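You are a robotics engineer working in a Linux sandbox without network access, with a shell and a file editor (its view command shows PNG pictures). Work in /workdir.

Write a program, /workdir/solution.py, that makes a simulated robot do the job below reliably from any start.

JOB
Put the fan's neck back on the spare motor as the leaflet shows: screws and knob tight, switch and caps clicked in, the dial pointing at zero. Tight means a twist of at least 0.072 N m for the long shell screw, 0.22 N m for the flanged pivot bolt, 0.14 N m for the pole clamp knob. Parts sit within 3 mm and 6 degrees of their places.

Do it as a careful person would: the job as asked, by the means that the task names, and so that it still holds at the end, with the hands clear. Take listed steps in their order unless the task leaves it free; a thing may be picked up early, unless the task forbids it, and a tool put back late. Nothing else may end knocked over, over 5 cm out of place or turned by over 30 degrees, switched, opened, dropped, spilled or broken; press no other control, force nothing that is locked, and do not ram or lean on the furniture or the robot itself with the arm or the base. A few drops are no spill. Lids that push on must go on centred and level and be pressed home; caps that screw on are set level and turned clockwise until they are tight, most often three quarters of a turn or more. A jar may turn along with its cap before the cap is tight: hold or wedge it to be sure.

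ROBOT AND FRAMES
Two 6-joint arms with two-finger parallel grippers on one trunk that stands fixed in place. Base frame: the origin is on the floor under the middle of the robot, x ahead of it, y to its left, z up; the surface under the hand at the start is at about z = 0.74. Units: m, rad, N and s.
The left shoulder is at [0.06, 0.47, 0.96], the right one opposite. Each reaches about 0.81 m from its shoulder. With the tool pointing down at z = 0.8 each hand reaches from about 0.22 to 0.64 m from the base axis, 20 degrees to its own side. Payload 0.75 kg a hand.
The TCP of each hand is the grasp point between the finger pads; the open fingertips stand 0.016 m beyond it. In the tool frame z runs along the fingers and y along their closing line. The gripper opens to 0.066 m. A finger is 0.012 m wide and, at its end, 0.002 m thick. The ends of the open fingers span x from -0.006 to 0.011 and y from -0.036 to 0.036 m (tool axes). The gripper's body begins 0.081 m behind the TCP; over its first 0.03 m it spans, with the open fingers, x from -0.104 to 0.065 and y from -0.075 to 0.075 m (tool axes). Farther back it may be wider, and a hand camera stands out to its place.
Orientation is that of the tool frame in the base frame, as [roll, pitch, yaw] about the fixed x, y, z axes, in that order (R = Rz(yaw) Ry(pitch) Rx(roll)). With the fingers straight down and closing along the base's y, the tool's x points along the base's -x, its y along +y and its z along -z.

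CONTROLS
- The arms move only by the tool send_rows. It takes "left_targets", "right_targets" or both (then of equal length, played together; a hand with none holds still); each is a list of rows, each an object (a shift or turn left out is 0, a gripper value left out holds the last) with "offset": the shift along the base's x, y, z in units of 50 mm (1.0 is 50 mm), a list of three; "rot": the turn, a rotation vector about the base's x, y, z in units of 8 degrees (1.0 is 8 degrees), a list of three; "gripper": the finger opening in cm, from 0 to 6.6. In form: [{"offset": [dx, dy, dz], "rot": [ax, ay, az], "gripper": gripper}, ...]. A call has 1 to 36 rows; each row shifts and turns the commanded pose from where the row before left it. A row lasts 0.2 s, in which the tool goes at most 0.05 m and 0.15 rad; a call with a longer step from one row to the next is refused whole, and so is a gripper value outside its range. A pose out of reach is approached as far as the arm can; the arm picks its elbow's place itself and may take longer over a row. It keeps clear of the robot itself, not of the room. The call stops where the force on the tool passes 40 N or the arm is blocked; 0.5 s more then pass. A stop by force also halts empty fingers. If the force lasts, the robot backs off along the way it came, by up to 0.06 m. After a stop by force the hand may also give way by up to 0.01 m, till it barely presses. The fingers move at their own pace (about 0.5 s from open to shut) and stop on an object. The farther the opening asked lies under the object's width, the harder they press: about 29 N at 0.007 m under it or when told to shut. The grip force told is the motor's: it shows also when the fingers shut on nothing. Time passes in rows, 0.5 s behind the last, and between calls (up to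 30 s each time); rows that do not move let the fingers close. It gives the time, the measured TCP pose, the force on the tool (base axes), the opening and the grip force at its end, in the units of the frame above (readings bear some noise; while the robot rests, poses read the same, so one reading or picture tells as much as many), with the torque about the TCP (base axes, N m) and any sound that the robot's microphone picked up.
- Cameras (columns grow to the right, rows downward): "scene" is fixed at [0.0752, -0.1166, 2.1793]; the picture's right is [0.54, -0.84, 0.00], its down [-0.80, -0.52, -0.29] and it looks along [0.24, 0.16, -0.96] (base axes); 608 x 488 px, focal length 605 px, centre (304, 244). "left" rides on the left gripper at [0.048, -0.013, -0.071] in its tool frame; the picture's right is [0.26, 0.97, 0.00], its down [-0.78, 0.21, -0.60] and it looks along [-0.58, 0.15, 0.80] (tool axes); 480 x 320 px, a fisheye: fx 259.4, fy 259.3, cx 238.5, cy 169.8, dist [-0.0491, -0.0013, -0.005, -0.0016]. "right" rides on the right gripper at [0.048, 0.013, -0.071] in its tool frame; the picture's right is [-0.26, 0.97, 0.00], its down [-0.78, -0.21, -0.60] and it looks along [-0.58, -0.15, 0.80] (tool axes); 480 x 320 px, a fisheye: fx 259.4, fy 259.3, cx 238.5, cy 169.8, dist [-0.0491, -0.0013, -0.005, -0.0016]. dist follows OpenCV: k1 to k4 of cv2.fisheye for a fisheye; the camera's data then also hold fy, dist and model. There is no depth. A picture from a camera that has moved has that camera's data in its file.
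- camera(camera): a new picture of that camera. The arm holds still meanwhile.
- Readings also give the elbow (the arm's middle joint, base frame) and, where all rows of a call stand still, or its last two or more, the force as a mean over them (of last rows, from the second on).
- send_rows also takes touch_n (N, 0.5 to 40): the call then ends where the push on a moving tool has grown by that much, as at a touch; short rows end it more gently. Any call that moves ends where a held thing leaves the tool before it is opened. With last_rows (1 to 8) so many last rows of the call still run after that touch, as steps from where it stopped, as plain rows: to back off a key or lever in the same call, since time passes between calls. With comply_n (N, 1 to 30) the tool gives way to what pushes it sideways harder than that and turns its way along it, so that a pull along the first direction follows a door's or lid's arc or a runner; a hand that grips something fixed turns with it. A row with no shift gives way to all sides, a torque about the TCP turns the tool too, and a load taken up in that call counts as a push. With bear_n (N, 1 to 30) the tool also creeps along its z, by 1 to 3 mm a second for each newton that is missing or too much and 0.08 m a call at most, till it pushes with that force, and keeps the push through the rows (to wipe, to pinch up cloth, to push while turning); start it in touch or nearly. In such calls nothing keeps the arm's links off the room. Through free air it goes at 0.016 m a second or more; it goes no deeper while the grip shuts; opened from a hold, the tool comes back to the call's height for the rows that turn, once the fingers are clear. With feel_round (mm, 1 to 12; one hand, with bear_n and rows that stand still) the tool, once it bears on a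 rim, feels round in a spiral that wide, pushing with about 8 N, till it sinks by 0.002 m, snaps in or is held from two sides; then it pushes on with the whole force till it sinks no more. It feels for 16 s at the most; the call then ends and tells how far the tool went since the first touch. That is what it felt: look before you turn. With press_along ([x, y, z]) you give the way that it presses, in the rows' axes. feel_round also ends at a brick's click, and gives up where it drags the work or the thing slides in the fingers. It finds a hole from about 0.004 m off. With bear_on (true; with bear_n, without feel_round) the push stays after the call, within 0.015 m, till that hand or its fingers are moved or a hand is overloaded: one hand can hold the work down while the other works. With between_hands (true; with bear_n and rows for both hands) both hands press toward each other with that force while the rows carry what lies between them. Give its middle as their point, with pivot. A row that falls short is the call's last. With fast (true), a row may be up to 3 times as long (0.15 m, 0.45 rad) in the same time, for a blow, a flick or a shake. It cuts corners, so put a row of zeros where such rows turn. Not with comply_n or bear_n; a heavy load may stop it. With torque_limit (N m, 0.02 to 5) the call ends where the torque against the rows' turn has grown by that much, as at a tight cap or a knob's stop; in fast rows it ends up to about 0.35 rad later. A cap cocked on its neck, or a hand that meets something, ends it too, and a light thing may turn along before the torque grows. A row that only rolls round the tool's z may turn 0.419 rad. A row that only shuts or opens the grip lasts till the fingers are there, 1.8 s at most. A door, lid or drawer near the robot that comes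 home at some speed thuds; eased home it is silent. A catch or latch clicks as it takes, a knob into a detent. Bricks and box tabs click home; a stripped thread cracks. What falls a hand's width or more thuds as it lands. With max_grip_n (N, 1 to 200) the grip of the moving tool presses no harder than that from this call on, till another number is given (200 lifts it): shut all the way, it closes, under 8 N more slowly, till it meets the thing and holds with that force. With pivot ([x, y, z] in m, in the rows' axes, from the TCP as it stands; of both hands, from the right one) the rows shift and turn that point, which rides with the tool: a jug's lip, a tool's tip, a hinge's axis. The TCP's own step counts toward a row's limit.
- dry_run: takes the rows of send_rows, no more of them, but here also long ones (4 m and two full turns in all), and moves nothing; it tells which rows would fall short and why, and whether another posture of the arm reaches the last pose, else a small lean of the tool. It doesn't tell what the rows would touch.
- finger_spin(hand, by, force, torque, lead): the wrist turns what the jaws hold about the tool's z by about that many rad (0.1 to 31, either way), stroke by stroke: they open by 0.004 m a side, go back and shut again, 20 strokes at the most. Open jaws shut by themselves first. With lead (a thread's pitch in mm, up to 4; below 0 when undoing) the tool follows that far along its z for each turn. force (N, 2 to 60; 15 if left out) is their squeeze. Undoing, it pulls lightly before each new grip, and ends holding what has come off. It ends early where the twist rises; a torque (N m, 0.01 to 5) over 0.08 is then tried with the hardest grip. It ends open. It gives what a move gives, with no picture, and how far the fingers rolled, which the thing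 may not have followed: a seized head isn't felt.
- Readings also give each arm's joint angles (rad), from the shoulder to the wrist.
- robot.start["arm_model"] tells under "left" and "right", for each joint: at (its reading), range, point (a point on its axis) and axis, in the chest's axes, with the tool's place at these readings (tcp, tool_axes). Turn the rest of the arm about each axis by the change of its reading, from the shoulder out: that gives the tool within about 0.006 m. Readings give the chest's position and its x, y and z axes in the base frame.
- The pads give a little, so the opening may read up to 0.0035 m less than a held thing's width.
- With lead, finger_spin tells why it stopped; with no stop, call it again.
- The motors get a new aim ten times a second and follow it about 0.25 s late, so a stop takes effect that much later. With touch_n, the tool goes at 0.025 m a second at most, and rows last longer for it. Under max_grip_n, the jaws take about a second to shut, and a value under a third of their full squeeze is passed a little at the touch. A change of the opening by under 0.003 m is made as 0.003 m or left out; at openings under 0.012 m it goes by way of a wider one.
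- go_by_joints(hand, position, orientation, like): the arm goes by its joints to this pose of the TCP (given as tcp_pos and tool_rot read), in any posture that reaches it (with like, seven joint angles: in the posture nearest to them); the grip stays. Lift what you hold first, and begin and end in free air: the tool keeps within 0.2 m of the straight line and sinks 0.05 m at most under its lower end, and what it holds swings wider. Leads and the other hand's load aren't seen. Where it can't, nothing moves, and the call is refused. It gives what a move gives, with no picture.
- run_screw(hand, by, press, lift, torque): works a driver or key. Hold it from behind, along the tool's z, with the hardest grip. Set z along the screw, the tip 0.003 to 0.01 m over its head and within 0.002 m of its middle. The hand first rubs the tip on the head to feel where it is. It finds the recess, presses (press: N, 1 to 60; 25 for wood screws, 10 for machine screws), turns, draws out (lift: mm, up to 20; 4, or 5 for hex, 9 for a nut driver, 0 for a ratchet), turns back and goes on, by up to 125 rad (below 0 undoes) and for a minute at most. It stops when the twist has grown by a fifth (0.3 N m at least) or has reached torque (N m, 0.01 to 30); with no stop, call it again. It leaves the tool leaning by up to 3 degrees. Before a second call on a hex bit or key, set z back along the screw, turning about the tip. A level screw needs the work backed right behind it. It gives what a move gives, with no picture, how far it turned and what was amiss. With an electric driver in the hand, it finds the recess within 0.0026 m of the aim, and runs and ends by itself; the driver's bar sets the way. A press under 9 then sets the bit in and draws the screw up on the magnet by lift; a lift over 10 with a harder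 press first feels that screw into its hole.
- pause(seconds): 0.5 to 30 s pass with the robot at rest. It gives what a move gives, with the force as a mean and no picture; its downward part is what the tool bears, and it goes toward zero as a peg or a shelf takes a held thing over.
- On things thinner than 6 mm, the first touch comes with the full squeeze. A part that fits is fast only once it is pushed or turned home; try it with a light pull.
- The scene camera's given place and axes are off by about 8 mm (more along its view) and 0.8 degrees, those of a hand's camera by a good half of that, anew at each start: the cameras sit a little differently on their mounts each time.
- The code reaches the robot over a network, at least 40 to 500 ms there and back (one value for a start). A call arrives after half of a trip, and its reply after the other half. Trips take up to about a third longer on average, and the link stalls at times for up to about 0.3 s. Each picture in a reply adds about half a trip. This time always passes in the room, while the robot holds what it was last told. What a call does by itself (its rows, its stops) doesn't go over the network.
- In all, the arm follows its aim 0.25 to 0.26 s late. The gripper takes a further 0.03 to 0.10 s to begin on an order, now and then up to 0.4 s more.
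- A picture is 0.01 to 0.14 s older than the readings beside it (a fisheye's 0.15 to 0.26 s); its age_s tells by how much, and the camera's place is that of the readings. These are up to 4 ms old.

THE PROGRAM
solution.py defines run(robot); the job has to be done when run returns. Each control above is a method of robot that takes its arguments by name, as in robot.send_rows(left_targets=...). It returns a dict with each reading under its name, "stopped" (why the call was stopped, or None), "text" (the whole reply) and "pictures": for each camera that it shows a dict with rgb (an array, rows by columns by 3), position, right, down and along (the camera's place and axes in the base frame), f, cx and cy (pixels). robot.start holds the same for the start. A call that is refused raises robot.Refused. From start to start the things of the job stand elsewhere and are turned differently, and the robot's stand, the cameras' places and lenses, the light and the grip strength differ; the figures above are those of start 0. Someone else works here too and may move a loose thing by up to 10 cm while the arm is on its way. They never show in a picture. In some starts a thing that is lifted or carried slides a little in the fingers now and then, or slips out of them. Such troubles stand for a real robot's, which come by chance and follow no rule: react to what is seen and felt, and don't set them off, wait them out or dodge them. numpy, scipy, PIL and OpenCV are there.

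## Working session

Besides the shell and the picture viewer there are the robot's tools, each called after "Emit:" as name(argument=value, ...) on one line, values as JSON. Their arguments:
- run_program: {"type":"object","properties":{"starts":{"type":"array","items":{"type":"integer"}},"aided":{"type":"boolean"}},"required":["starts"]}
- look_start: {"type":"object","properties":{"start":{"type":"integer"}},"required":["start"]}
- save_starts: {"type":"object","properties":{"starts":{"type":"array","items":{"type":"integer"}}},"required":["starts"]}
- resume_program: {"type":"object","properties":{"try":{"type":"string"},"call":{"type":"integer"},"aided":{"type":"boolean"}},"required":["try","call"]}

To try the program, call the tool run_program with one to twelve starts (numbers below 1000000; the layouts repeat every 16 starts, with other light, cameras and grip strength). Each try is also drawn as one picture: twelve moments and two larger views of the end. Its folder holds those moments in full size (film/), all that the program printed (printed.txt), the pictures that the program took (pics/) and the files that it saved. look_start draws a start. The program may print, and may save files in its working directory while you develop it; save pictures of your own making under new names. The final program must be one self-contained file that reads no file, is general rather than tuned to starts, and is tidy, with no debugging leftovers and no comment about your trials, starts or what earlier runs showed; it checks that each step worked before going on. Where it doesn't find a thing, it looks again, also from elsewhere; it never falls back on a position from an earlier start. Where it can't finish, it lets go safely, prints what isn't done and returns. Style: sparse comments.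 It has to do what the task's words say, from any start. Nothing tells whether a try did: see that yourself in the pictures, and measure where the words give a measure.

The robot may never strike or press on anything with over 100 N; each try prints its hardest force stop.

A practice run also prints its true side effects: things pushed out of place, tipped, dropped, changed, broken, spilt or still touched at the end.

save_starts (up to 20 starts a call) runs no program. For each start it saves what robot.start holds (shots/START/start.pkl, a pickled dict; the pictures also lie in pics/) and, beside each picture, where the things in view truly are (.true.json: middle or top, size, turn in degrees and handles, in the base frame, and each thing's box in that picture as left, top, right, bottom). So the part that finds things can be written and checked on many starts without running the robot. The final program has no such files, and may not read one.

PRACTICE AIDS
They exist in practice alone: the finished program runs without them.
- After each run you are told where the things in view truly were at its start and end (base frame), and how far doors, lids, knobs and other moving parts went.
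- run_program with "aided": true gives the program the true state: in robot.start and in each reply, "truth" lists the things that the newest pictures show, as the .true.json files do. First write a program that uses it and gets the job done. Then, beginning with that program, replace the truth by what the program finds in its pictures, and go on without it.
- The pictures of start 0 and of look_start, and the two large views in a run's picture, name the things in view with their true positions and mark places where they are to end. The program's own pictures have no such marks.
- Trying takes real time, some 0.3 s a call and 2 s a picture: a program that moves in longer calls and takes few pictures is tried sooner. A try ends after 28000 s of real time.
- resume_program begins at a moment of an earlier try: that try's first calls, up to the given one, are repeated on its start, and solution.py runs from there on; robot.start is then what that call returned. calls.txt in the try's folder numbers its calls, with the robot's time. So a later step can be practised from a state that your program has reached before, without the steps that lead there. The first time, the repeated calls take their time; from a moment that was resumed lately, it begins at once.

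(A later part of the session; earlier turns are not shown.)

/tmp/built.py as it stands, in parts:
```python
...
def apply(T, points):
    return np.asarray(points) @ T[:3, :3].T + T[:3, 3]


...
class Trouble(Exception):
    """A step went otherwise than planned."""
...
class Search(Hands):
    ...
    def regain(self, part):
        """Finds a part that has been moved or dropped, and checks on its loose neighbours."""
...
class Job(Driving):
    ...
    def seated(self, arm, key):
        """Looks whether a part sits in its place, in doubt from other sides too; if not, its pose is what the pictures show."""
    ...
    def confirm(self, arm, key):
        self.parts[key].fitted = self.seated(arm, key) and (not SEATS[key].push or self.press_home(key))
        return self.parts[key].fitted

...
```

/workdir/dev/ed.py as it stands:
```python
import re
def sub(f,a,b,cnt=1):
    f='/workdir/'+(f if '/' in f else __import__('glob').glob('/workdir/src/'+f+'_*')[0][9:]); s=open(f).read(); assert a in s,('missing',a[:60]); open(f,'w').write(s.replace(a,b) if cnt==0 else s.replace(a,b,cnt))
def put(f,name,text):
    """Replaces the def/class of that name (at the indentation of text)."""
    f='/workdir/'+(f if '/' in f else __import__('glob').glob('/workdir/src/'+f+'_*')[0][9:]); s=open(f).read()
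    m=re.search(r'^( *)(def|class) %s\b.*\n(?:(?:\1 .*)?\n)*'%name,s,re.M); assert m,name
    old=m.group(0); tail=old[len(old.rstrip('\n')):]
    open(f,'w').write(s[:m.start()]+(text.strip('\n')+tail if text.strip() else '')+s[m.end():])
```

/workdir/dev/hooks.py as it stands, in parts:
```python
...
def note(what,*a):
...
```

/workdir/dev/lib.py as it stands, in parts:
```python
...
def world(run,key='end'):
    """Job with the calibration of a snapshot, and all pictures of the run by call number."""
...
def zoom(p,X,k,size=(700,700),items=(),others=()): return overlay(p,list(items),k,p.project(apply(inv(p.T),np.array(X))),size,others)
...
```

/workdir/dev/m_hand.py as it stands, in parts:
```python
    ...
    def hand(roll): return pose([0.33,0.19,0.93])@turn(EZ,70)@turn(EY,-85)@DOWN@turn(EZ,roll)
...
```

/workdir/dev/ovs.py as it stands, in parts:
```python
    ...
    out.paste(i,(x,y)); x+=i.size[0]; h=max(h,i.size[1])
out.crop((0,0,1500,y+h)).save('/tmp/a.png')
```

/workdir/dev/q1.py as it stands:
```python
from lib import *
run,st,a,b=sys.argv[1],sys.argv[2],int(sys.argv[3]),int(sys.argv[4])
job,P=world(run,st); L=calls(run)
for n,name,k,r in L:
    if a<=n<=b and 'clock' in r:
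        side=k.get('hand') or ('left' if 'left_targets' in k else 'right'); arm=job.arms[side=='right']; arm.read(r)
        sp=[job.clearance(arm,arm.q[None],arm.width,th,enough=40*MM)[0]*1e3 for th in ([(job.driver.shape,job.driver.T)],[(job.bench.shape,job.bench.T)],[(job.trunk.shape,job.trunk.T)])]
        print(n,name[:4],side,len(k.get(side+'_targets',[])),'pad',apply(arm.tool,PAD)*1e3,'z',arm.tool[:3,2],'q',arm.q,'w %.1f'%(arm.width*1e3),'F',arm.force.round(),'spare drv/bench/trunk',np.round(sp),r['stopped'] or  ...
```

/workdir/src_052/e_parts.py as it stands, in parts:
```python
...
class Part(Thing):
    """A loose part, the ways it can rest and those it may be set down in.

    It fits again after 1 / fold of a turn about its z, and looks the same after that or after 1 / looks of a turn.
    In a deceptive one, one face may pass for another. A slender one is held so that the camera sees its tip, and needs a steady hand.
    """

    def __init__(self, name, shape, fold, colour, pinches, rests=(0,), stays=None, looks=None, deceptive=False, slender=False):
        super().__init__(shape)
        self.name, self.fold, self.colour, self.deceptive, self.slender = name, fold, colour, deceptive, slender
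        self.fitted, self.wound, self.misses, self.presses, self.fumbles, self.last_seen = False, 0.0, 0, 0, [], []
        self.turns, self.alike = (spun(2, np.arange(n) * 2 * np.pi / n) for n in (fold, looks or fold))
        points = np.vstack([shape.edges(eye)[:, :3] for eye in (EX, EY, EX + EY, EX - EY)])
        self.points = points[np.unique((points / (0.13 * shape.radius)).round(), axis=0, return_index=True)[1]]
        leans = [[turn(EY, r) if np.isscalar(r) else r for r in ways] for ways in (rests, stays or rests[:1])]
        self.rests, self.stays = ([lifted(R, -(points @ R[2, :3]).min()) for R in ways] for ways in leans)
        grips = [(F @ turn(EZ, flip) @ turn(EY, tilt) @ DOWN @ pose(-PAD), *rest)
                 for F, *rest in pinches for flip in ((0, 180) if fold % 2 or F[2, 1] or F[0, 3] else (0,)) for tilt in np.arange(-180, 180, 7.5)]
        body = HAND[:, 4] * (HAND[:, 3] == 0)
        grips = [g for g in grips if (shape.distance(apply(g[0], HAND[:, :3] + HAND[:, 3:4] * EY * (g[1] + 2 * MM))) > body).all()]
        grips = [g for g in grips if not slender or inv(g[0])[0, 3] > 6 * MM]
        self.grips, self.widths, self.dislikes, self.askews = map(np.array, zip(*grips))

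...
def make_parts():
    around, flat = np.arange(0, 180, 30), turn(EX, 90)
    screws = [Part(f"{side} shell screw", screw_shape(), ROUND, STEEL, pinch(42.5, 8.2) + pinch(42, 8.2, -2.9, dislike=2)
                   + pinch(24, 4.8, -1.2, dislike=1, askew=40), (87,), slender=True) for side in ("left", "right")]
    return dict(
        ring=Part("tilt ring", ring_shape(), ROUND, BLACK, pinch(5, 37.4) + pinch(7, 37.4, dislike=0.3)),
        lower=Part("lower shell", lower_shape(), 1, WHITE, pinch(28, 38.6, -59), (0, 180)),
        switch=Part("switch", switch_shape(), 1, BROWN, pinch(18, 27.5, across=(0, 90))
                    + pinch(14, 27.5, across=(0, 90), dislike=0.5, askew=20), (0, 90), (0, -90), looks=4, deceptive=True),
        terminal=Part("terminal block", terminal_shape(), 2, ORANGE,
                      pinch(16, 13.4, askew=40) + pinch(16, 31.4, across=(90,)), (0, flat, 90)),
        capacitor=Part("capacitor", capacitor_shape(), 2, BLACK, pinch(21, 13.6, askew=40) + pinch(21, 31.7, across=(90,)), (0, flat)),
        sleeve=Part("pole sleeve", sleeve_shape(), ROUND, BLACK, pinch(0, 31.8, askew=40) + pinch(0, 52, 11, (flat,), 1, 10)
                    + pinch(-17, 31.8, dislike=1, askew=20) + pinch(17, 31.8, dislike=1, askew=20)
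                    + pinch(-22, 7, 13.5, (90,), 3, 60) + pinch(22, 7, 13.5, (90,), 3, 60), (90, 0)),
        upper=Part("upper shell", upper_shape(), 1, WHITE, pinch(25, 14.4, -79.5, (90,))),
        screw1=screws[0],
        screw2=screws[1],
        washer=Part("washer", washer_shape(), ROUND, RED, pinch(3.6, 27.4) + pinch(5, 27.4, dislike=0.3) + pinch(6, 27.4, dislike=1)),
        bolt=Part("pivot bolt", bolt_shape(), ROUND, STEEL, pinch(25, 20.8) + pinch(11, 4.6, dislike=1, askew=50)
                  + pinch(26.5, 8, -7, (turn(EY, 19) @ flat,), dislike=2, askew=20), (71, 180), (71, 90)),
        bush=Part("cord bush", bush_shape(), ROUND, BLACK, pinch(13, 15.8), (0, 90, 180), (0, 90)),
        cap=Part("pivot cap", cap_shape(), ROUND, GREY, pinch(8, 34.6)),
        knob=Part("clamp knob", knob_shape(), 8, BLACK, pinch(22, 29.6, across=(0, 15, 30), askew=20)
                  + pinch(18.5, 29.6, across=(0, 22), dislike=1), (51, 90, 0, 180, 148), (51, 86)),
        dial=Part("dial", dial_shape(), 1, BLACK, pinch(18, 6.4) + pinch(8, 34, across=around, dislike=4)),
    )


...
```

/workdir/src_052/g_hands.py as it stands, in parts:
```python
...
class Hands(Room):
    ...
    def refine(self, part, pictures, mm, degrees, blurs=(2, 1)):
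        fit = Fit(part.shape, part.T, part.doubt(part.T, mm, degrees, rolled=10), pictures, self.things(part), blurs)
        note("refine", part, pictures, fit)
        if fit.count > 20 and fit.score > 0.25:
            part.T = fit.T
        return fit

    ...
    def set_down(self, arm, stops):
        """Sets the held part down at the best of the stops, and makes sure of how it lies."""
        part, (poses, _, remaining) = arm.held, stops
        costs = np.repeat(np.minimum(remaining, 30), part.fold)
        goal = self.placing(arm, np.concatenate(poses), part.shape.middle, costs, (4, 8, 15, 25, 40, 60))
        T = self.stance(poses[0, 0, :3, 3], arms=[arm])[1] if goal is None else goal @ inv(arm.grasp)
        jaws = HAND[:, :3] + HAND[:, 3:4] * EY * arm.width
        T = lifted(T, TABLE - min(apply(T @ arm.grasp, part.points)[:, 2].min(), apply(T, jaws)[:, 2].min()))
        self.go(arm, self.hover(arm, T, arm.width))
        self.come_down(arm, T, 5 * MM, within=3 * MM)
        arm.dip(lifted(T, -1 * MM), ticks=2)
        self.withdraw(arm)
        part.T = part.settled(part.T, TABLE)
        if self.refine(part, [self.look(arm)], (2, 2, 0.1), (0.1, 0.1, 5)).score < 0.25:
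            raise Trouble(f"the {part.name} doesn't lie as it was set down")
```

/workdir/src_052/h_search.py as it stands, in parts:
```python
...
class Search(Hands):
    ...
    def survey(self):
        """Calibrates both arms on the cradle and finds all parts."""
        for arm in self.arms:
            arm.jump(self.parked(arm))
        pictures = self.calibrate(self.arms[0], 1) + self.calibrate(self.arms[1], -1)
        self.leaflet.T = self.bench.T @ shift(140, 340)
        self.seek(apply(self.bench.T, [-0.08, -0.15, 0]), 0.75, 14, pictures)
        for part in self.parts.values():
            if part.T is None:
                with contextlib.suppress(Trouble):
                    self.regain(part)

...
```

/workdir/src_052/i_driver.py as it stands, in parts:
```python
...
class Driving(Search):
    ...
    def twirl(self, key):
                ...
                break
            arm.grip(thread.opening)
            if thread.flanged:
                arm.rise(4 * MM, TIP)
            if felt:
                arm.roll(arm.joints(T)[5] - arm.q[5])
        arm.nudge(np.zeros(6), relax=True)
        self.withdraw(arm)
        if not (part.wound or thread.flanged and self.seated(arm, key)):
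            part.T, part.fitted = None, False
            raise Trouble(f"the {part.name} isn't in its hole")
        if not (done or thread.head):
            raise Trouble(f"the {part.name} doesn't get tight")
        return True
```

```bash
cd /workdir/dev; export OMP_NUM_THREADS=1 OPENBLAS_NUM_THREADS=1; cat > /tmp/e.py <<'E'
from ed import *
sub('i','''        if not (part.wound or thread.flanged and self.seated(arm, key)):
            part.T, part.fitted = None, False
''','''        if not (part.wound or thread.flanged and self.seated(arm, key)):
            part.T, part.fitted = part.T if thread.flanged else None, False
''')
sub('g','''            raise Trouble(f"the {part.name} doesn't lie as it was set down")''','''            self.regain(part)''')
sub('g','''        note("refine", part, pictures, fit)
        if fit.count > 20''','''        fit.score /= part.clarity
        note("refine", part, pictures, fit)
        if fit.count > 20''')
sub('e','''and needs a steady hand.
''','''and needs a steady hand.
    `clarity` is how well its edges show, beside those of other parts.
''')
sub('e','deceptive=False, slender=False):','deceptive=False, slender=False, clarity=1.0):')
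sub('e','self.name, self.fold, self.colour, self.deceptive, self.slender = name, fold, colour, deceptive, slender','self.name, self.fold, self.colour, self.deceptive, self.slender, self.clarity = name, fold, colour, deceptive, slender, clarity')
sub('e','(51, 90, 0, 180, 148), (51, 86)),','(51, 90, 0, 180, 148), (51, 86), clarity=0.65),')
E
PYTHONPATH=.:$PYTHONPATH python /tmp/e.py; cat m_job.py; grep -n "state" hooks.py | head -20; cat mk.py
```

```text
def main(job):
    if not CFG.get('state'):
        job.survey()
        for k,p in job.parts.items(): say('seen',k,p.sure,'MISSING' if p.T is None else off_truth(p,p.T))
    if CFG.get('first'): exec(CFG['first'],globals(),dict(job=job))
    for key in CFG.get('steps',list(SEATS)):
        snapshot(key)
        try:
            if key in CFG.get('exp',()):
                if not job.parts[key].fitted: job.persist(key,job.advance)
                snapshot('turn_'+key); globals()['exp_'+key](job)
            else: job.fit_part(key)
        except Exception as e:
            say('FAILED',key,e if isinstance(e,Trouble) else traceback.format_exc()); print('FAILED',key,str(e)[:80])
            if any(a.held is job.driver for a in job.arms): break
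            try: job.withdraw(job.busy)
            except Exception as e: say('no withdraw',e)
            if key in('lower','upper'): break
        if SPY.truth: say('RESULT',key,off_truth(job.parts[key],job.seat_of(key)))
    job.clear_hands()
def exp_screw2(job):
    if job.arms[0].held is None:
        for k in('screw1','screw2'): job.persist(k,job.twirl); snapshot('twirled')
        job.wield_driver(); snapshot('wield')
    for k in('screw1','screw2'): job.persist(k,job.drive)
    snapshot('stow'); job.stow_driver()
def exp_drop(job,where):
    state=dict(first=True)
    def step(key):
        if state.pop('first',None):
            job.draw_driver(); arm=job.arms[1]
            if where=='carry': job.go(arm,pose(job.bench.T[:3,3]*[0,1,0]+[0.36,-0.2,TABLE+0.09]-(arm.tool@arm.grasp)[:3,3])@arm.tool)
            if where in('meet','cradle'): job.pass_left(); arm=job.arms[0]
            if where=='cradle': job.go(arm,job.stance(apply(job.bench.T,[-0.08,-0.07,0.13]),arm.grasp[:3,3],0.014,[arm])[1])
            snapshot('drop'); arm.grip(0.06); arm.play([arm.aim]*5); arm.grip(0); job.busy=arm
            raise Trouble('dropped on purpose')
        say('RETRIEVED'); job.wield_driver(); return job.stow_driver()
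    try: job.persist('bolt',step)
    except Trouble as e: say('FAILED',e)
def _dropper():
    follow,settle=Arm.follow,Arm.settle
    def due(arm,mode):
        if arm.held is None or JOB is None: return None
        key=[k for k,p in dict(JOB.parts,driver=JOB.driver).items() if p is arm.held][0]; d=CFG.get('drops',{}).get(key)
        return (key,d[1]) if d and d[0]==mode else None
    def let_go(arm,key,path=None):
        w=arm.width; del CFG['drops'][key]; say('DROP',key,(apply(inv(JOB.bench.T)@arm.tool,PAD))*1000)
        if path: follow(arm,path,w+0.012,free=False)
        else: arm.grip(w+0.012)
        arm.play([arm.aim]*2); arm.grip(0); raise Trouble('dropped on purpose')
    def new_follow(arm,path,*a,**k):
        import sys
        caller=sys._getframe(1).f_code.co_name; d=due(arm,'travel' if caller=='travel' else 'lift')
        if d and len(path)>2:
            n=int(np.clip(round(d[1]*len(path)),1,len(path)-1)); follow(arm,path[:n],free=False); let_go(arm,d[0],path[n:n+1])
        return follow(arm,path,*a,**k)
    def new_settle(arm,*a,**k):
        d=due(arm,'down')
        if d:
            arm.glide(pose(np.array([*d[1],4])*MM)@arm.tool); let_go(arm,d[0])
        return settle(arm,*a,**k)
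    Arm.follow,Arm.settle=new_follow,new_settle
_dropper()
if CFG.get('nodrive'): TIGHTENED_AFTER.clear()
66:    J=JOB; pickle.dump(dict(n=SPY.n,start=SPY.start,truth=SPY.truth,bench=J.bench.T,driver=J.driver.T,memo=(J.meeting,J.collar_grip,{k:p.wound for k,p in J.parts.items()}),leaflet=J.leaflet.T,busy=J.arms.index(J.busy or J.arms[0]),parts={k:(p.T,p.sure,p.fitted) for k,p in J.parts.items()},arms=[{k:getattr(a,k) for k in ARMKEYS} for a in J.arms],held=[[k for k,p in dict(J.parts,driver=J.driver).items() if p is a.held] for a in J.arms]),open('state_%s.pkl'%key,'wb'))
81:    if CFG.get('state'):
82:        S=pickle.load(open('/workdir/runs/%s/state_%s.pkl'%CFG['state'],'rb')); SPY.start=S['start']; SPY.n=S['n']; SPY.truth=S.get('truth'); SPY.merge(robot.start.get('truth'))
84:    if CFG.get('state'):
# mk.py main.py "dict(...)"  -> development build ; mk.py final [path] -> plain build
import sys,glob,re
src=re.sub(r'~(?=-?\d)','',''.join(open(f).read() for f in sorted(glob.glob('/workdir/src/[a-y]_*.py'))))
R=lambda f:open('/workdir/dev/'+f).read()
if sys.argv[1]=='final':
    src=re.sub(r'(?m)^ *note\(.*\n','',src); compile(src,'s','exec'); assert 'note(' not in src
    open(sys.argv[2] if sys.argv[2:] else '/workdir/solution.py','w').write(src)
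else: open('/workdir/solution.py','w').write("import os\nos.environ['OPENBLAS_NUM_THREADS']='1'\n"+src+R('aid.py')+R('hooks.py')+'CFG=%s\n'%sys.argv[2]+R(sys.argv[1]))
```

```bash
cd /workdir/dev; export OMP_NUM_THREADS=1 OPENBLAS_NUM_THREADS=1; cat > /tmp/e.py <<'E'
from ed import *
sub('i','''        if not (part.wound or thread.flanged and self.seated(arm, key)):
            part.T, part.fitted = part.T if thread.flanged else None, False
''','''        if not part.wound and thread.flanged:
            return self.confirm(arm, key)
        if not part.wound:
            part.T, part.fitted = None, False
''')
E
PYTHONPATH=.:$PYTHONPATH python /tmp/e.py; sed -n 60,100p hooks.py | cut -c1-260; python mk.py m_job.py "dict(limit=9000, calls=600, state=('052_start527','turn_bolt'), steps=['bolt'])"; grep -n "^88[89]\|^890" ../runs/052_start527/calls.txt | cut -c1-150
```

```text
        arm=a[0]
        if CFG.get('extra') and arm.held is not None:
            p=arm.picture(); crop(p,arm.held,arm.tool@arm.grasp,'at '+arm.held.name,JOB.things()); say('held',off_truth(arm.held,arm.tool@arm.grasp))
    else: say(what,*a)
ARMKEYS=('errors','doubt','sightings','aim','way','lag','grasp','span')
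def snapshot(key):
    J=JOB; pickle.dump(dict(n=SPY.n,start=SPY.start,truth=SPY.truth,bench=J.bench.T,driver=J.driver.T,memo=(J.meeting,J.collar_grip,{k:p.wound for k,p in J.parts.items()}),leaflet=J.leaflet.T,busy=J.arms.index(J.busy or J.arms[0]),parts={k:(p.T,p.sure,p.fitted
    CFG['mark']=SPY.n; say('STEP',key,'real %.0f cpu %.0f'%(time.time()-T0,time.process_time()))
def _locked(old):
    import fcntl,ctypes
    def new(self,pictures,*a):
        with open('/tmp/locate%d.lock'%(os.getpid()%2),'w') as f:
            fcntl.flock(f,fcntl.LOCK_EX); r=old(self,pictures,*a)
            for p in (pictures if isinstance(pictures,list) else a[0]): p.maps={}
            ctypes.CDLL(None).malloc_trim(0); return r
    return new
for _n in('locate','register'): setattr(Search,_n,_locked(getattr(Search,_n)))
def begin(robot):
    global LOGF,SPY,JOB
    CFG.update(CFG.get('by',{}).get(int(os.getcwd().split('start')[-1].split('_')[0]),{}))
    os.makedirs('ov',exist_ok=True); LOGF=open('log.txt','w'); SPY=Spy(robot)
    if CFG.get('state'):
        S=pickle.load(open('/workdir/runs/%s/state_%s.pkl'%CFG['state'],'rb')); SPY.start=S['start']; SPY.n=S['n']; SPY.truth=S.get('truth'); SPY.merge(robot.start.get('truth'))
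    JOB=Job(SPY)
    if CFG.get('state'):
        JOB.bench.T=S['bench']; JOB.driver.T=S.get('driver',JOB.bench.T@DRIVER_HOLE)
        JOB.leaflet.T,JOB.leaflet.sure,JOB.busy=S['leaflet'],True,JOB.arms[S['busy']]
        for k,v in S['parts'].items(): JOB.parts[k].T,JOB.parts[k].sure,JOB.parts[k].fitted=v
        for a,d in zip(JOB.arms,S['arms']): a.__dict__.update(d); a.read(robot.start)
        for a,h in zip(JOB.arms,S['held']): a.held=dict(JOB.parts,driver=JOB.driver)[h[0]] if h else None
        if len(S.get('memo') or ())==3:
            JOB.meeting,JOB.collar_grip,w=S['memo']
            for k in w: JOB.parts[k].wound=w[k]
    return JOB
def run(robot):
    job=begin(robot)
    try: main(job)
    except (Exception,SystemExit): say(traceback.format_exc()); print(traceback.format_exc()[-200:])
    snapshot('end'); SPY.f.close()
888:888 1180.2 s send_rows
889:889 1180.3 s camera
890:890 1181.5 s send_rows
```

Emit:
resume_program(try="052_start527", call=889)

```text
start 527: the program ran to its end; ended at 2727 s after 601 calls; force stops 0; side effects: none; picture: runs/053_start527/film.png
truly, at the start (base frame, m): toothed tilt ring middle [0.386, -0.28, 0.744], turned -112.0 degrees; lower neck shell middle [0.445, 0.368, 0.757], turned -53.0 degrees; black capacitor middle [0.381, 0.058, 0.755], turned 163.0 degrees; orange terminal block middle [0.383, -0.027, 0.752], turned 95.0 degrees; black pole sleeve middle [0.26, 0.284, 0.756], turned -175.0 degrees; upper neck shell middle [0.329, 0.558, 0.758], turned 104.0 degrees; red fibre washer middle [0.307, -0.085, 0.742], turned -62.0 degrees; rotary speed switch middle [0.451, 0.046, 0.754], turned -146.0 degrees; long shell screw middle [0.505, 0.008, 0.766], turned -90.0 degrees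; long shell screw middle [0.505, -0.02, 0.766], turned -90.0 degrees; flanged pivot bolt middle [0.542, -0.093, 0.747], turned 16.0 degrees; grey pivot cap middle [0.367, -0.108, 0.747], turned 79.0 degrees; pointer dial middle [0.428, -0.107, 0.751], turned -122.0 degrees; rubber cord bush middle [0.29, 0.116, 0.749], turned -1.0 degrees; pole clamp knob middle [0.531, -0.16, 0.753], turned 46.0 degrees; yellow cross screwdriver middle [0.469, -0.175, 0.848], turned 83.0 degrees
truly, at the end (base frame, m): toothed tilt ring middle [0.46, 0.179, 0.802], turned -78.0 degrees; lower neck shell middle [0.46, 0.254, 0.781], turned 179.0 degrees; upper neck shell middle [0.462, 0.284, 0.803], turned 179.0 degrees; red fibre washer middle [0.431, 0.197, 0.752], turned 73.0 degrees; long shell screw middle [0.496, 0.253, 0.806], turned 174.0 degrees; flanged pivot bolt middle [0.454, 0.208, 0.765], turned -177.0 degrees; grey pivot cap middle [0.384, -0.048, 0.747], turned 80.0 degrees; pointer dial middle [0.428, -0.107, 0.751], turned -122.0 degrees; rubber cord bush middle [0.29, 0.116, 0.749], turned -1.0 degrees; pole clamp knob middle [0.531, -0.16, 0.753], turned 46.0 degrees; leaflet middle [0.714, 0.54, 0.873], turned -87.0 degrees; new propeller middle [0.318, -0.566, 0.757], turned -40.0 degrees; yellow cross screwdriver middle [0.469, -0.176, 0.848], turned 74.0 degrees; cracked propeller middle [0.408, -0.879, 0.874], turned -70.0 degrees; small rear guard middle [0.415, -0.87, 0.855], turned -90.0 degrees
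et('mark',s.n)>CFG.get('calls',260): raise SystemExit('limit')
                                                                                             ^^^^^^^^^^^^^^^^^^^^^^^^^
SystemExit: limit
```

```bash
cd /workdir; W=160 dev/L 053_start527 "STEP" | grep -v "peak\|rummaged" | head -60; grep -n "stop" runs/053_start527/calls.txt | head
```

```text
889 1180s STEP bolt real 892 cpu 2
889 1180s STEP turn_bolt real 892 cpu 2
896 1191s stroke q5 -2.74 w 0.0 Fz 7 1.0,-1.1,7.4 tw 0.01 None None
904 1199s stroke q5 -2.74 w 0.0 Fz 2 1.1,-0.6,6.4 tw -0.01 None None
912 1206s stroke q5 -2.74 w 0.0 Fz 4 0.2,-7.4,5.5 tw 0.01 None None
924 1216s stroke q5 -2.74 w 0.0 Fz 5 2.6,-4.7,7.8 tw -0.01 None None
929 1221s refine pivot bolt n 146 score 0.21 moved -1.3,-0.4,8.8 0.1,-0.6,0.0 
929 1221s refine pivot bolt n 141 score 0.68 moved -5.9,1.4,6.7 3.4,-2.8,-0.0 
935 1236s refine pivot bolt n 412 score 0.32 moved -2.1,0.5,5.8 -0.1,-1.1,-0.0 
935 1236s refine pivot bolt n 460 score 0.46 moved -4.3,-0.8,11.3 -2.5,-4.0,-0.0 
935 1236s route pivot bolt 0.02 left direct tilt 5 slope -0 w 21 open 28
938 1244s refine pivot bolt n 158 score 0.55 moved 0.3,0.6,-0.1 -0.1,0.2,-0.0 
945 1251s gripped 1.9,3.0,-0.9 rot 0.3,-0.1,0.1 F -1.8,3.1,4.9 w 19.2 z 104.8
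946 1252s TEXT stopped in row 3 (left hand): the held thing left the tool; the commanded pose is now the measured one
947 1253s TROUBLE the left arm was stopped
952 1258s refine pivot bolt n 124 score 0.15 moved -0.7,-0.3,2.4 0.3,-0.3,0.0 
952 1258s refine pivot bolt n 150 score 0.25 moved -4.2,7.8,3.5 -7.1,-1.1,0.0 
958 1269s refine pivot bolt n 419 score 0.13 moved -0.6,-0.0,0.7 0.2,-0.4,-0.0 
958 1269s refine pivot bolt n 436 score 0.26 moved 0.8,10.9,3.0 -5.1,-1.2,-0.0 
1126 1706s TROUBLE the pivot bolt can't be found
1308 2220s TROUBLE the pivot bolt can't be found
1490 2727s TROUBLE the pivot bolt can't be found
1490 2727s Traceback (most recent call last):
  File "solution.py", line 2866, in run
    try: main(job)
         ~~~~^^^^^
  File "solution.py", line 2881, in main
    else: job.fit_part(key)
          ~~~~~~~~~~~~^^^^^
  File "solution.py", line 2720, in fit_part
    self.persist(key, self.mount)
    ~~~~~~~~~~~~^^^^^^^^^^^^^^^^^
  File "solution.py", line 2702, in persist
    self.recover(key)
    ~~~~~~~~~~~~^^^^^
  File "solution.py", line 2686, in recover
    if self.free_hand(arm, key and self.seats(key)) or part is None or part.fitted:
       ~~~~~~~~~~~~~~^^^^^^^^^^^^^^^^^^^^^^^^^^^^^^
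  File "solution.py", line 2650, in free_hand
    self.withdraw(arm)
    ~~~~~~~~~~~~~^^^^^
  File "solution.py", line 1737, in withdraw
    arm.grip(self.roomiest(arm, T, arm.width + 6 * MM, arm.width + 14 * MM, things))
    ~~~~~~~~^^^^^^^^^^^^^^^^^^^^^^^^^^^^^^^^^^^^^^^^^^^^^^^^^^^^^^^^^^^^^^^^^^^^^^^^
  File "solution.py", line 986, in grip
    self.play([self.aim], opening)
    ~~~~~~~~~^^^^^^^^^^^^^^^^^^^^^
  File "solution.py", line 959, in play
    self.moved(part[-1], self.robot.send_rows(**{self.side + "_targets": rows}, fast=fast))
                         ~~~~~~~~~~~~~~~~~~~~^^^^^^^^^^^^^^^^^^^^^^^^^^^^^^^^^^^^^^^^^^^^^
  File "solution.py", line 2783, in call
    if time.time()-T0>CFG.get('limit',2400) or s.n-CFG.get('mark',s.n)>CFG.get('calls',260): raise SystemExit('limit')
                                                                                             ^^^^^^^^^^^^^^^^^^^^^^^^^
SystemExit: limit

1490 2727s STEP end real 2599 cpu 491
```

View /workdir/runs/053_start527/film.png

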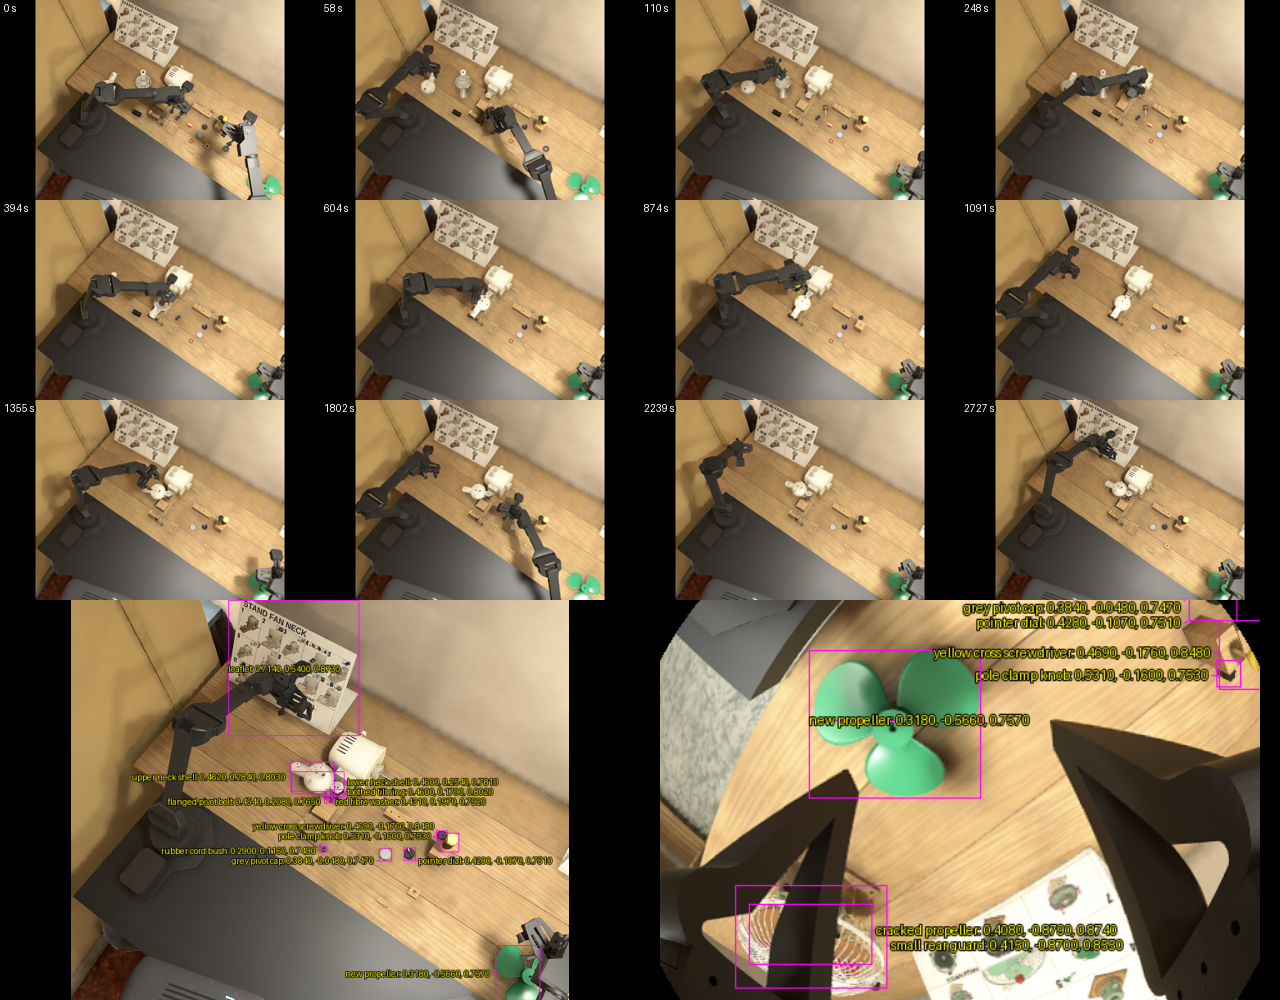

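```bash
cd /workdir/dev; export OMP_NUM_THREADS=1 OPENBLAS_NUM_THREADS=1; cat lib.py | cut -c1-240; ls ../runs/053_start527/pics | head -30; ls ../runs/053_start527/; sed -n 885,965p ../runs/053_start527/calls.txt | grep camera
```

```text
import glob,re,sys,time,pickle,json,os
sys.path.insert(0,'/workdir/dev')
def source(): return re.sub(r'~(?=-?\d)','',''.join(open(f).read() for f in sorted(glob.glob('/workdir/src/[a-y]_*.py'))))
open('/tmp/built.py','w').write(source()); exec(compile(source(),'/tmp/built.py','exec'))
def note(*a): pass
from tl import ld,tagged,grid,lab,show
np.set_printoptions(linewidth=220,suppress=True,precision=2)
class Stub:
    class Refused(Exception): pass
    def __init__(s,start): s.start=start; s.next=None
    def camera(s,camera): return {'pictures':{camera:s.next}}
def replay(arm,d):
    arm.robot.next=d; arm.width=d['read'][arm.side+'_width']; return arm.picture()
def overlay(p,items,k=2,crop=None,size=None,others=()):
    uv=[p.trace(p.visible(sh,T,[it for j,it in enumerate(items) if j!=i]+list(others),1.5 if k>4 else 3),T)[0] for i,(sh,T) in enumerate(items)]
    uv=np.vstack(uv) if uv else np.zeros((0,2))
    H,W=p.rgb.shape[:2]; c=np.array([(W-1)/2,(H-1)/2]) if crop is None else np.array(crop); size=size or (int(W*k),int(H*k))
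    M=np.array([[-k,0,size[0]/2+k*c[0]],[0,-k,size[1]/2+k*c[1]]],float)
    im=cv2.warpAffine(p.rgb[:,:,::-1].copy(),M,size,flags=cv2.INTER_CUBIC)
    for q in uv@M[:,:2].T+M[:,2]: cv2.circle(im,tuple(np.round(q*8).astype(int)),6,(255,255,0),-1,cv2.LINE_AA,3)
    return im
exec(open('/workdir/dev/aid.py').read())
def shot(s):
    d=pickle.load(open(f'/workdir/shots/{s}/start.pkl','rb')); T={}
    for k in ('scene','left','right'):
        for t in json.load(open(f'/workdir/shots/{s}/pics/000_{k}.true.json'))['things']: T[t['name']]=t
    return d,list(T.values())
def calls(run):
    if not os.path.exists(glob.glob('/workdir/runs/'+run)[0]+'/calls.pkl'): return []
    f=open(glob.glob('/workdir/runs/'+run)[0]+'/calls.pkl','rb'); L=[]
    try:
        while True: L.append(pickle.load(f))
    except (EOFError,pickle.UnpicklingError): return L
def world(run,key='end'):
    """Job with the calibration of a snapshot, and all pictures of the run by call number."""
    d=glob.glob('/workdir/runs/'+run)[0]; S=pickle.load(open(f'{d}/state_{key}.pkl','rb')); job=Job(Stub(S['start'])); job.bench.T=S['bench']
    for k,v in S['parts'].items(): job.parts[k].T,job.parts[k].sure,job.parts[k].fitted=(*v,False)[:3]
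    job.leaflet.T=S.get('leaflet'); job.driver.T=S.get('driver',job.bench.T@DRIVER_HOLE); job.truth=S.get('truth')
    for a,x in zip(job.arms,S['arms']): a.__dict__.update(x)
    P={}
    for n,name,k,r in calls(run):
        if name=='camera' and k['camera']!='scene':
            a=job.arms[k['camera']=='right']; a.read(last); a.robot.next=r['pictures'][a.side]; P[n]=a.picture(); P[n].truth=r.get('truth')
        elif 'clock' in r: last=r
    return job,P
def zoom(p,X,k,size=(700,700),items=(),others=()): return overlay(p,list(items),k,p.project(apply(inv(p.T),np.array(X))),size,others)
def rec(s):
    job,P=world(f'02[12]_start{s}'); job.truth=pickle.load(open(glob.glob(f'/workdir/runs/02[12]_start{s}')[0]+'/state_end.pkl','rb'))['truth']; return job,list(P.values())
def cases(run,what=None):
    """Yields (job in the recorded state, case, latest picture of the arm)."""
    L=calls(run); job=Job(Stub(L[0][3])); pics={}
    for n,name,k,r in L:
        if name=='camera': pics[n]=(k['camera'],r['pictures'][k['camera']],last,r.get('truth'))
        elif 'clock' in r: last=r
    def pic(n):
        side,d,last,tr=pics[n]; a=job.arms[side=='right']; a.read(last); a.robot.next=d; p=a.picture(); p.truth=tr; p.n=n
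        if a.held is not None: p.blockers.append((a.held.shape,inv(a.eye(None))@a.grasp))
        return p
    job.pic,job.pics=pic,pics; job.s=int(run.split('start')[1])
    for c in pickle.load(open(f'/workdir/cases/{run}.pkl','rb')):
        if what and c['what'] not in what: continue
        job.bench.T,job.driver.T,job.leaflet.T=c['bench'],c['driver'],c['leaflet']
        for k,v in c['parts'].items(): job.parts[k].T,job.parts[k].sure,job.parts[k].fitted=v
        for a,x,h in zip(job.arms,c['arms'],c['held']): a.__dict__.update(x); a.held=dict(job.parts,driver=job.driver)[h[0]] if h else None
        if c['side']: job.busy=job.arms[c['side']=='right']
        c['key']=(c['held'][c['side']=='right'] or [None])[0]
        yield job,c
def truth_err(job,c,key,T):
    part=job.parts[key]; x,y={2:(0,.1),7:(0,.1),8:(0,.1),3:(-.05,.15),6:(-.05,.15),9:(-.05,.15),4:(0,.2),10:(0,-.05),11:(0,.15),12:(0,.05),13:(0,-.1),15:(-.05,.05)}.get(job.s%16,(0,0))
    m=apply(pose([.51+x,.13+y,TABLE])@inv(job.bench.T)@T,part.shape.middle); ts=[t for t in c['truth'] if NAMES.get(t['name'],'screw' if 'shell screw' in t['name'] else '')==key.rstrip('12')]
    t=min(ts,key=lambda t:norm(m-t['centre'])); return (m-t['centre'])*1e3,t
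def bare(run):
    """Job and a picture loader for a run of the final build (needs save_starts of that start)."""
    d=glob.glob('/workdir/runs/'+run)[0]; S,truth=shot(int(d.split('start')[-1])); job=Job(Stub(S)); job.truth=truth
    files=[f for f in sorted(glob.glob(d+'/pics/*_[lr]*.json'),key=lambda f:int(os.path.basename(f).split('_')[0])) if '/000_' not in f]
    def pic(f,width=WIDEST):
        D=json.load(open(f)); D['rgb']=cv2.imread(f[:-4]+'png')[:,:,::-1]; a=job.arms['right' in os.path.basename(f)]
        a.q=a.nominal_joints(frame_of(D)@inv(a.mount)); a.width=width; a.robot.next=D; return a.picture()
    return job,files,pic
1008_left.json
1008_left.png
1011_left.json
1011_left.png
1014_left.json
1014_left.png
1017_left.json
1017_left.png
1020_left.json
1020_left.png
1027_right.json
1027_right.png
1033_left.json
1033_left.png
1036_left.json
1036_left.png
1039_left.json
1039_left.png
1042_left.json
1042_left.png
1046_left.json
1046_left.png
1050_left.json
1050_left.png
1053_left.json
1053_left.png
1056_left.json
1056_left.png
1059_left.json
1059_left.png
calls.pkl
calls.txt
film
film.png
log.txt
ov
pics
printed.txt
solution.py
state_bolt.pkl
state_end.pkl
state_turn_bolt.pkl
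889 1180.3 s camera
893 1188.3 s camera
929 1221.3 s camera
932 1230.2 s camera
935 1236.6 s camera
938 1244.3 s camera
952 1257.8 s camera
955 1266.1 s camera
958 1269.5 s camera
961 1276.7 s camera
964 1279.2 s camera
```

```bash
cd /workdir/dev; export OMP_NUM_THREADS=1 OPENBLAS_NUM_THREADS=1; cat > w1.py <<'E'
from lib import *
# run state n,n,... [zoom] : pictures with bench + shells laid over
run,st=sys.argv[1:3]; ns=[int(v) for v in sys.argv[3].split(',')]; k=float(sys.argv[4]) if sys.argv[4:] else 1.5
job,P=world(run,st); ims=[]
for n in ns:
    p=P[n]; items=[(job.bench.shape,job.bench.T)]+[(job.parts[x].shape,job.parts[x].T) for x in('lower','upper') if job.parts[x].fitted]
    im=zoom(p,apply(job.bench.T,[-0.02,0,0.075]),k,(500,420),items if not os.environ.get('BARE') else ()); cv2.putText(im,str(n),(5,20),0,0.7,(0,255,0),2); ims.append(im)
while len(ims)%3: ims.append(ims[0]*0)
cv2.imwrite('/tmp/a.png',np.vstack([np.hstack(ims[i:i+3]) for i in range(0,len(ims),3)]))
E
BARE=1 python w1.py 053_start527 turn_bolt 893,929,932,935,938,952,955,958,961 1.8; python q1.py 053_start527 turn_bolt 936 952 | cut -c1-170
```

```text
936 send left 28 pad [456.66 177.26 864.52] z [ 0.05 -0.03 -1.  ] q [-0.64 -0.84  1.22  0.04  1.17 -0.2 ] w 65.9 F [-9.  6.  2.] spare drv/bench/trunk [40. 19. 40.] 
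937 go_b left 0 pad [458.03 176.22 863.08] z [ 0.06 -0.03 -1.  ] q [-0.64 -0.84  1.22  0.04  1.16 -0.2 ] w 65.9 F [ 4. -3.  3.] spare drv/bench/trunk [40. 18. 40.] 
939 send left 2 pad [459.49 175.51 843.55] z [ 0.07 -0.04 -1.  ] q [-0.64 -0.82  1.25  0.04  1.09 -0.19] w 37.0 F [ 0. -2.  4.] spare drv/bench/trunk [40. 11. 40.] 
940 send left 3 pad [459.04 175.8  836.75] z [ 0.07 -0.04 -1.  ] q [-0.64 -0.81  1.26  0.04  1.07 -0.19] w 37.0 F [ 1. -1.  5.] spare drv/bench/trunk [40.  9. 40.] 
941 go_b left 0 pad [458.84 175.95 835.76] z [ 0.07 -0.04 -1.  ] q [-0.64 -0.8   1.26  0.04  1.07 -0.19] w 37.0 F [-5.  4. -1.] spare drv/bench/trunk [40.  8. 40.] 
942 go_b left 0 pad [459.39 175.54 836.32] z [ 0.07 -0.04 -1.  ] q [-0.64 -0.8   1.26  0.04  1.07 -0.19] w 37.0 F [-6.  4.  0.] spare drv/bench/trunk [40.  9. 40.] 
943 go_b left 0 pad [461.3  175.24 834.01] z [ 0.08 -0.04 -1.  ] q [-0.64 -0.8   1.26  0.04  1.06 -0.19] w 37.0 F [-4.  2.  3.] spare drv/bench/trunk [40.  7. 40.] 
944 go_b left 0 pad [460.88 175.1  833.01] z [ 0.08 -0.04 -1.  ] q [-0.64 -0.8   1.26  0.04  1.06 -0.19] w 37.0 F [-2.  2.  3.] spare drv/bench/trunk [40.  6. 40.] 
945 send left 1 pad [461.31 179.11 831.59] z [ 0.07 -0.04 -1.  ] q [-0.63 -0.8   1.26  0.04  1.06 -0.19] w 19.2 F [-2.  3.  5.] spare drv/bench/trunk [40.  9. 40.] 
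946 send left 5 pad [458.27 177.15 847.72] z [ 0.06 -0.04 -1.  ] q [-0.64 -0.82  1.24  0.04  1.11 -0.19] w 0.0 F [-4.  4. -0.] spare drv/bench/trunk [40. 20. 40.] stopped
947 go_b left 0 pad [457.76 177.54 847.69] z [ 0.06 -0.03 -1.  ] q [-0.64 -0.82  1.24  0.04  1.11 -0.19] w 0.0 F [-5.  5. -2.] spare drv/bench/trunk [40. 20. 40.] 
948 send left 1 pad [457.76 177.54 847.69] z [ 0.06 -0.03 -1.  ] q [-0.64 -0.82  1.24  0.04  1.11 -0.19] w 0.0 F [-5.  4. -1.] spare drv/bench/trunk [40. 20. 40.] 
949 send left 1 pad [458.27 177.15 847.72] z [ 0.06 -0.04 -1.  ] q [-0.64 -0.82  1.24  0.04  1.11 -0.19] w 14.1 F [ 5. -3.  1.] spare drv/bench/trunk [40. 16. 40.] 
950 send left 4 pad [457.6  178.8  870.94] z [ 0.06 -0.03 -1.  ] q [-0.64 -0.85  1.21  0.04  1.18 -0.19] w 14.1 F [ 2. -2. -6.] spare drv/bench/trunk [40. 26. 40.] 
951 send left 1 pad [456.94 178.34 872.45] z [ 0.06 -0.03 -1.  ] q [-0.64 -0.85  1.21  0.04  1.18 -0.19] w 65.9 F [ 3. -3. -6.] spare drv/bench/trunk [40. 27. 40.] 
```

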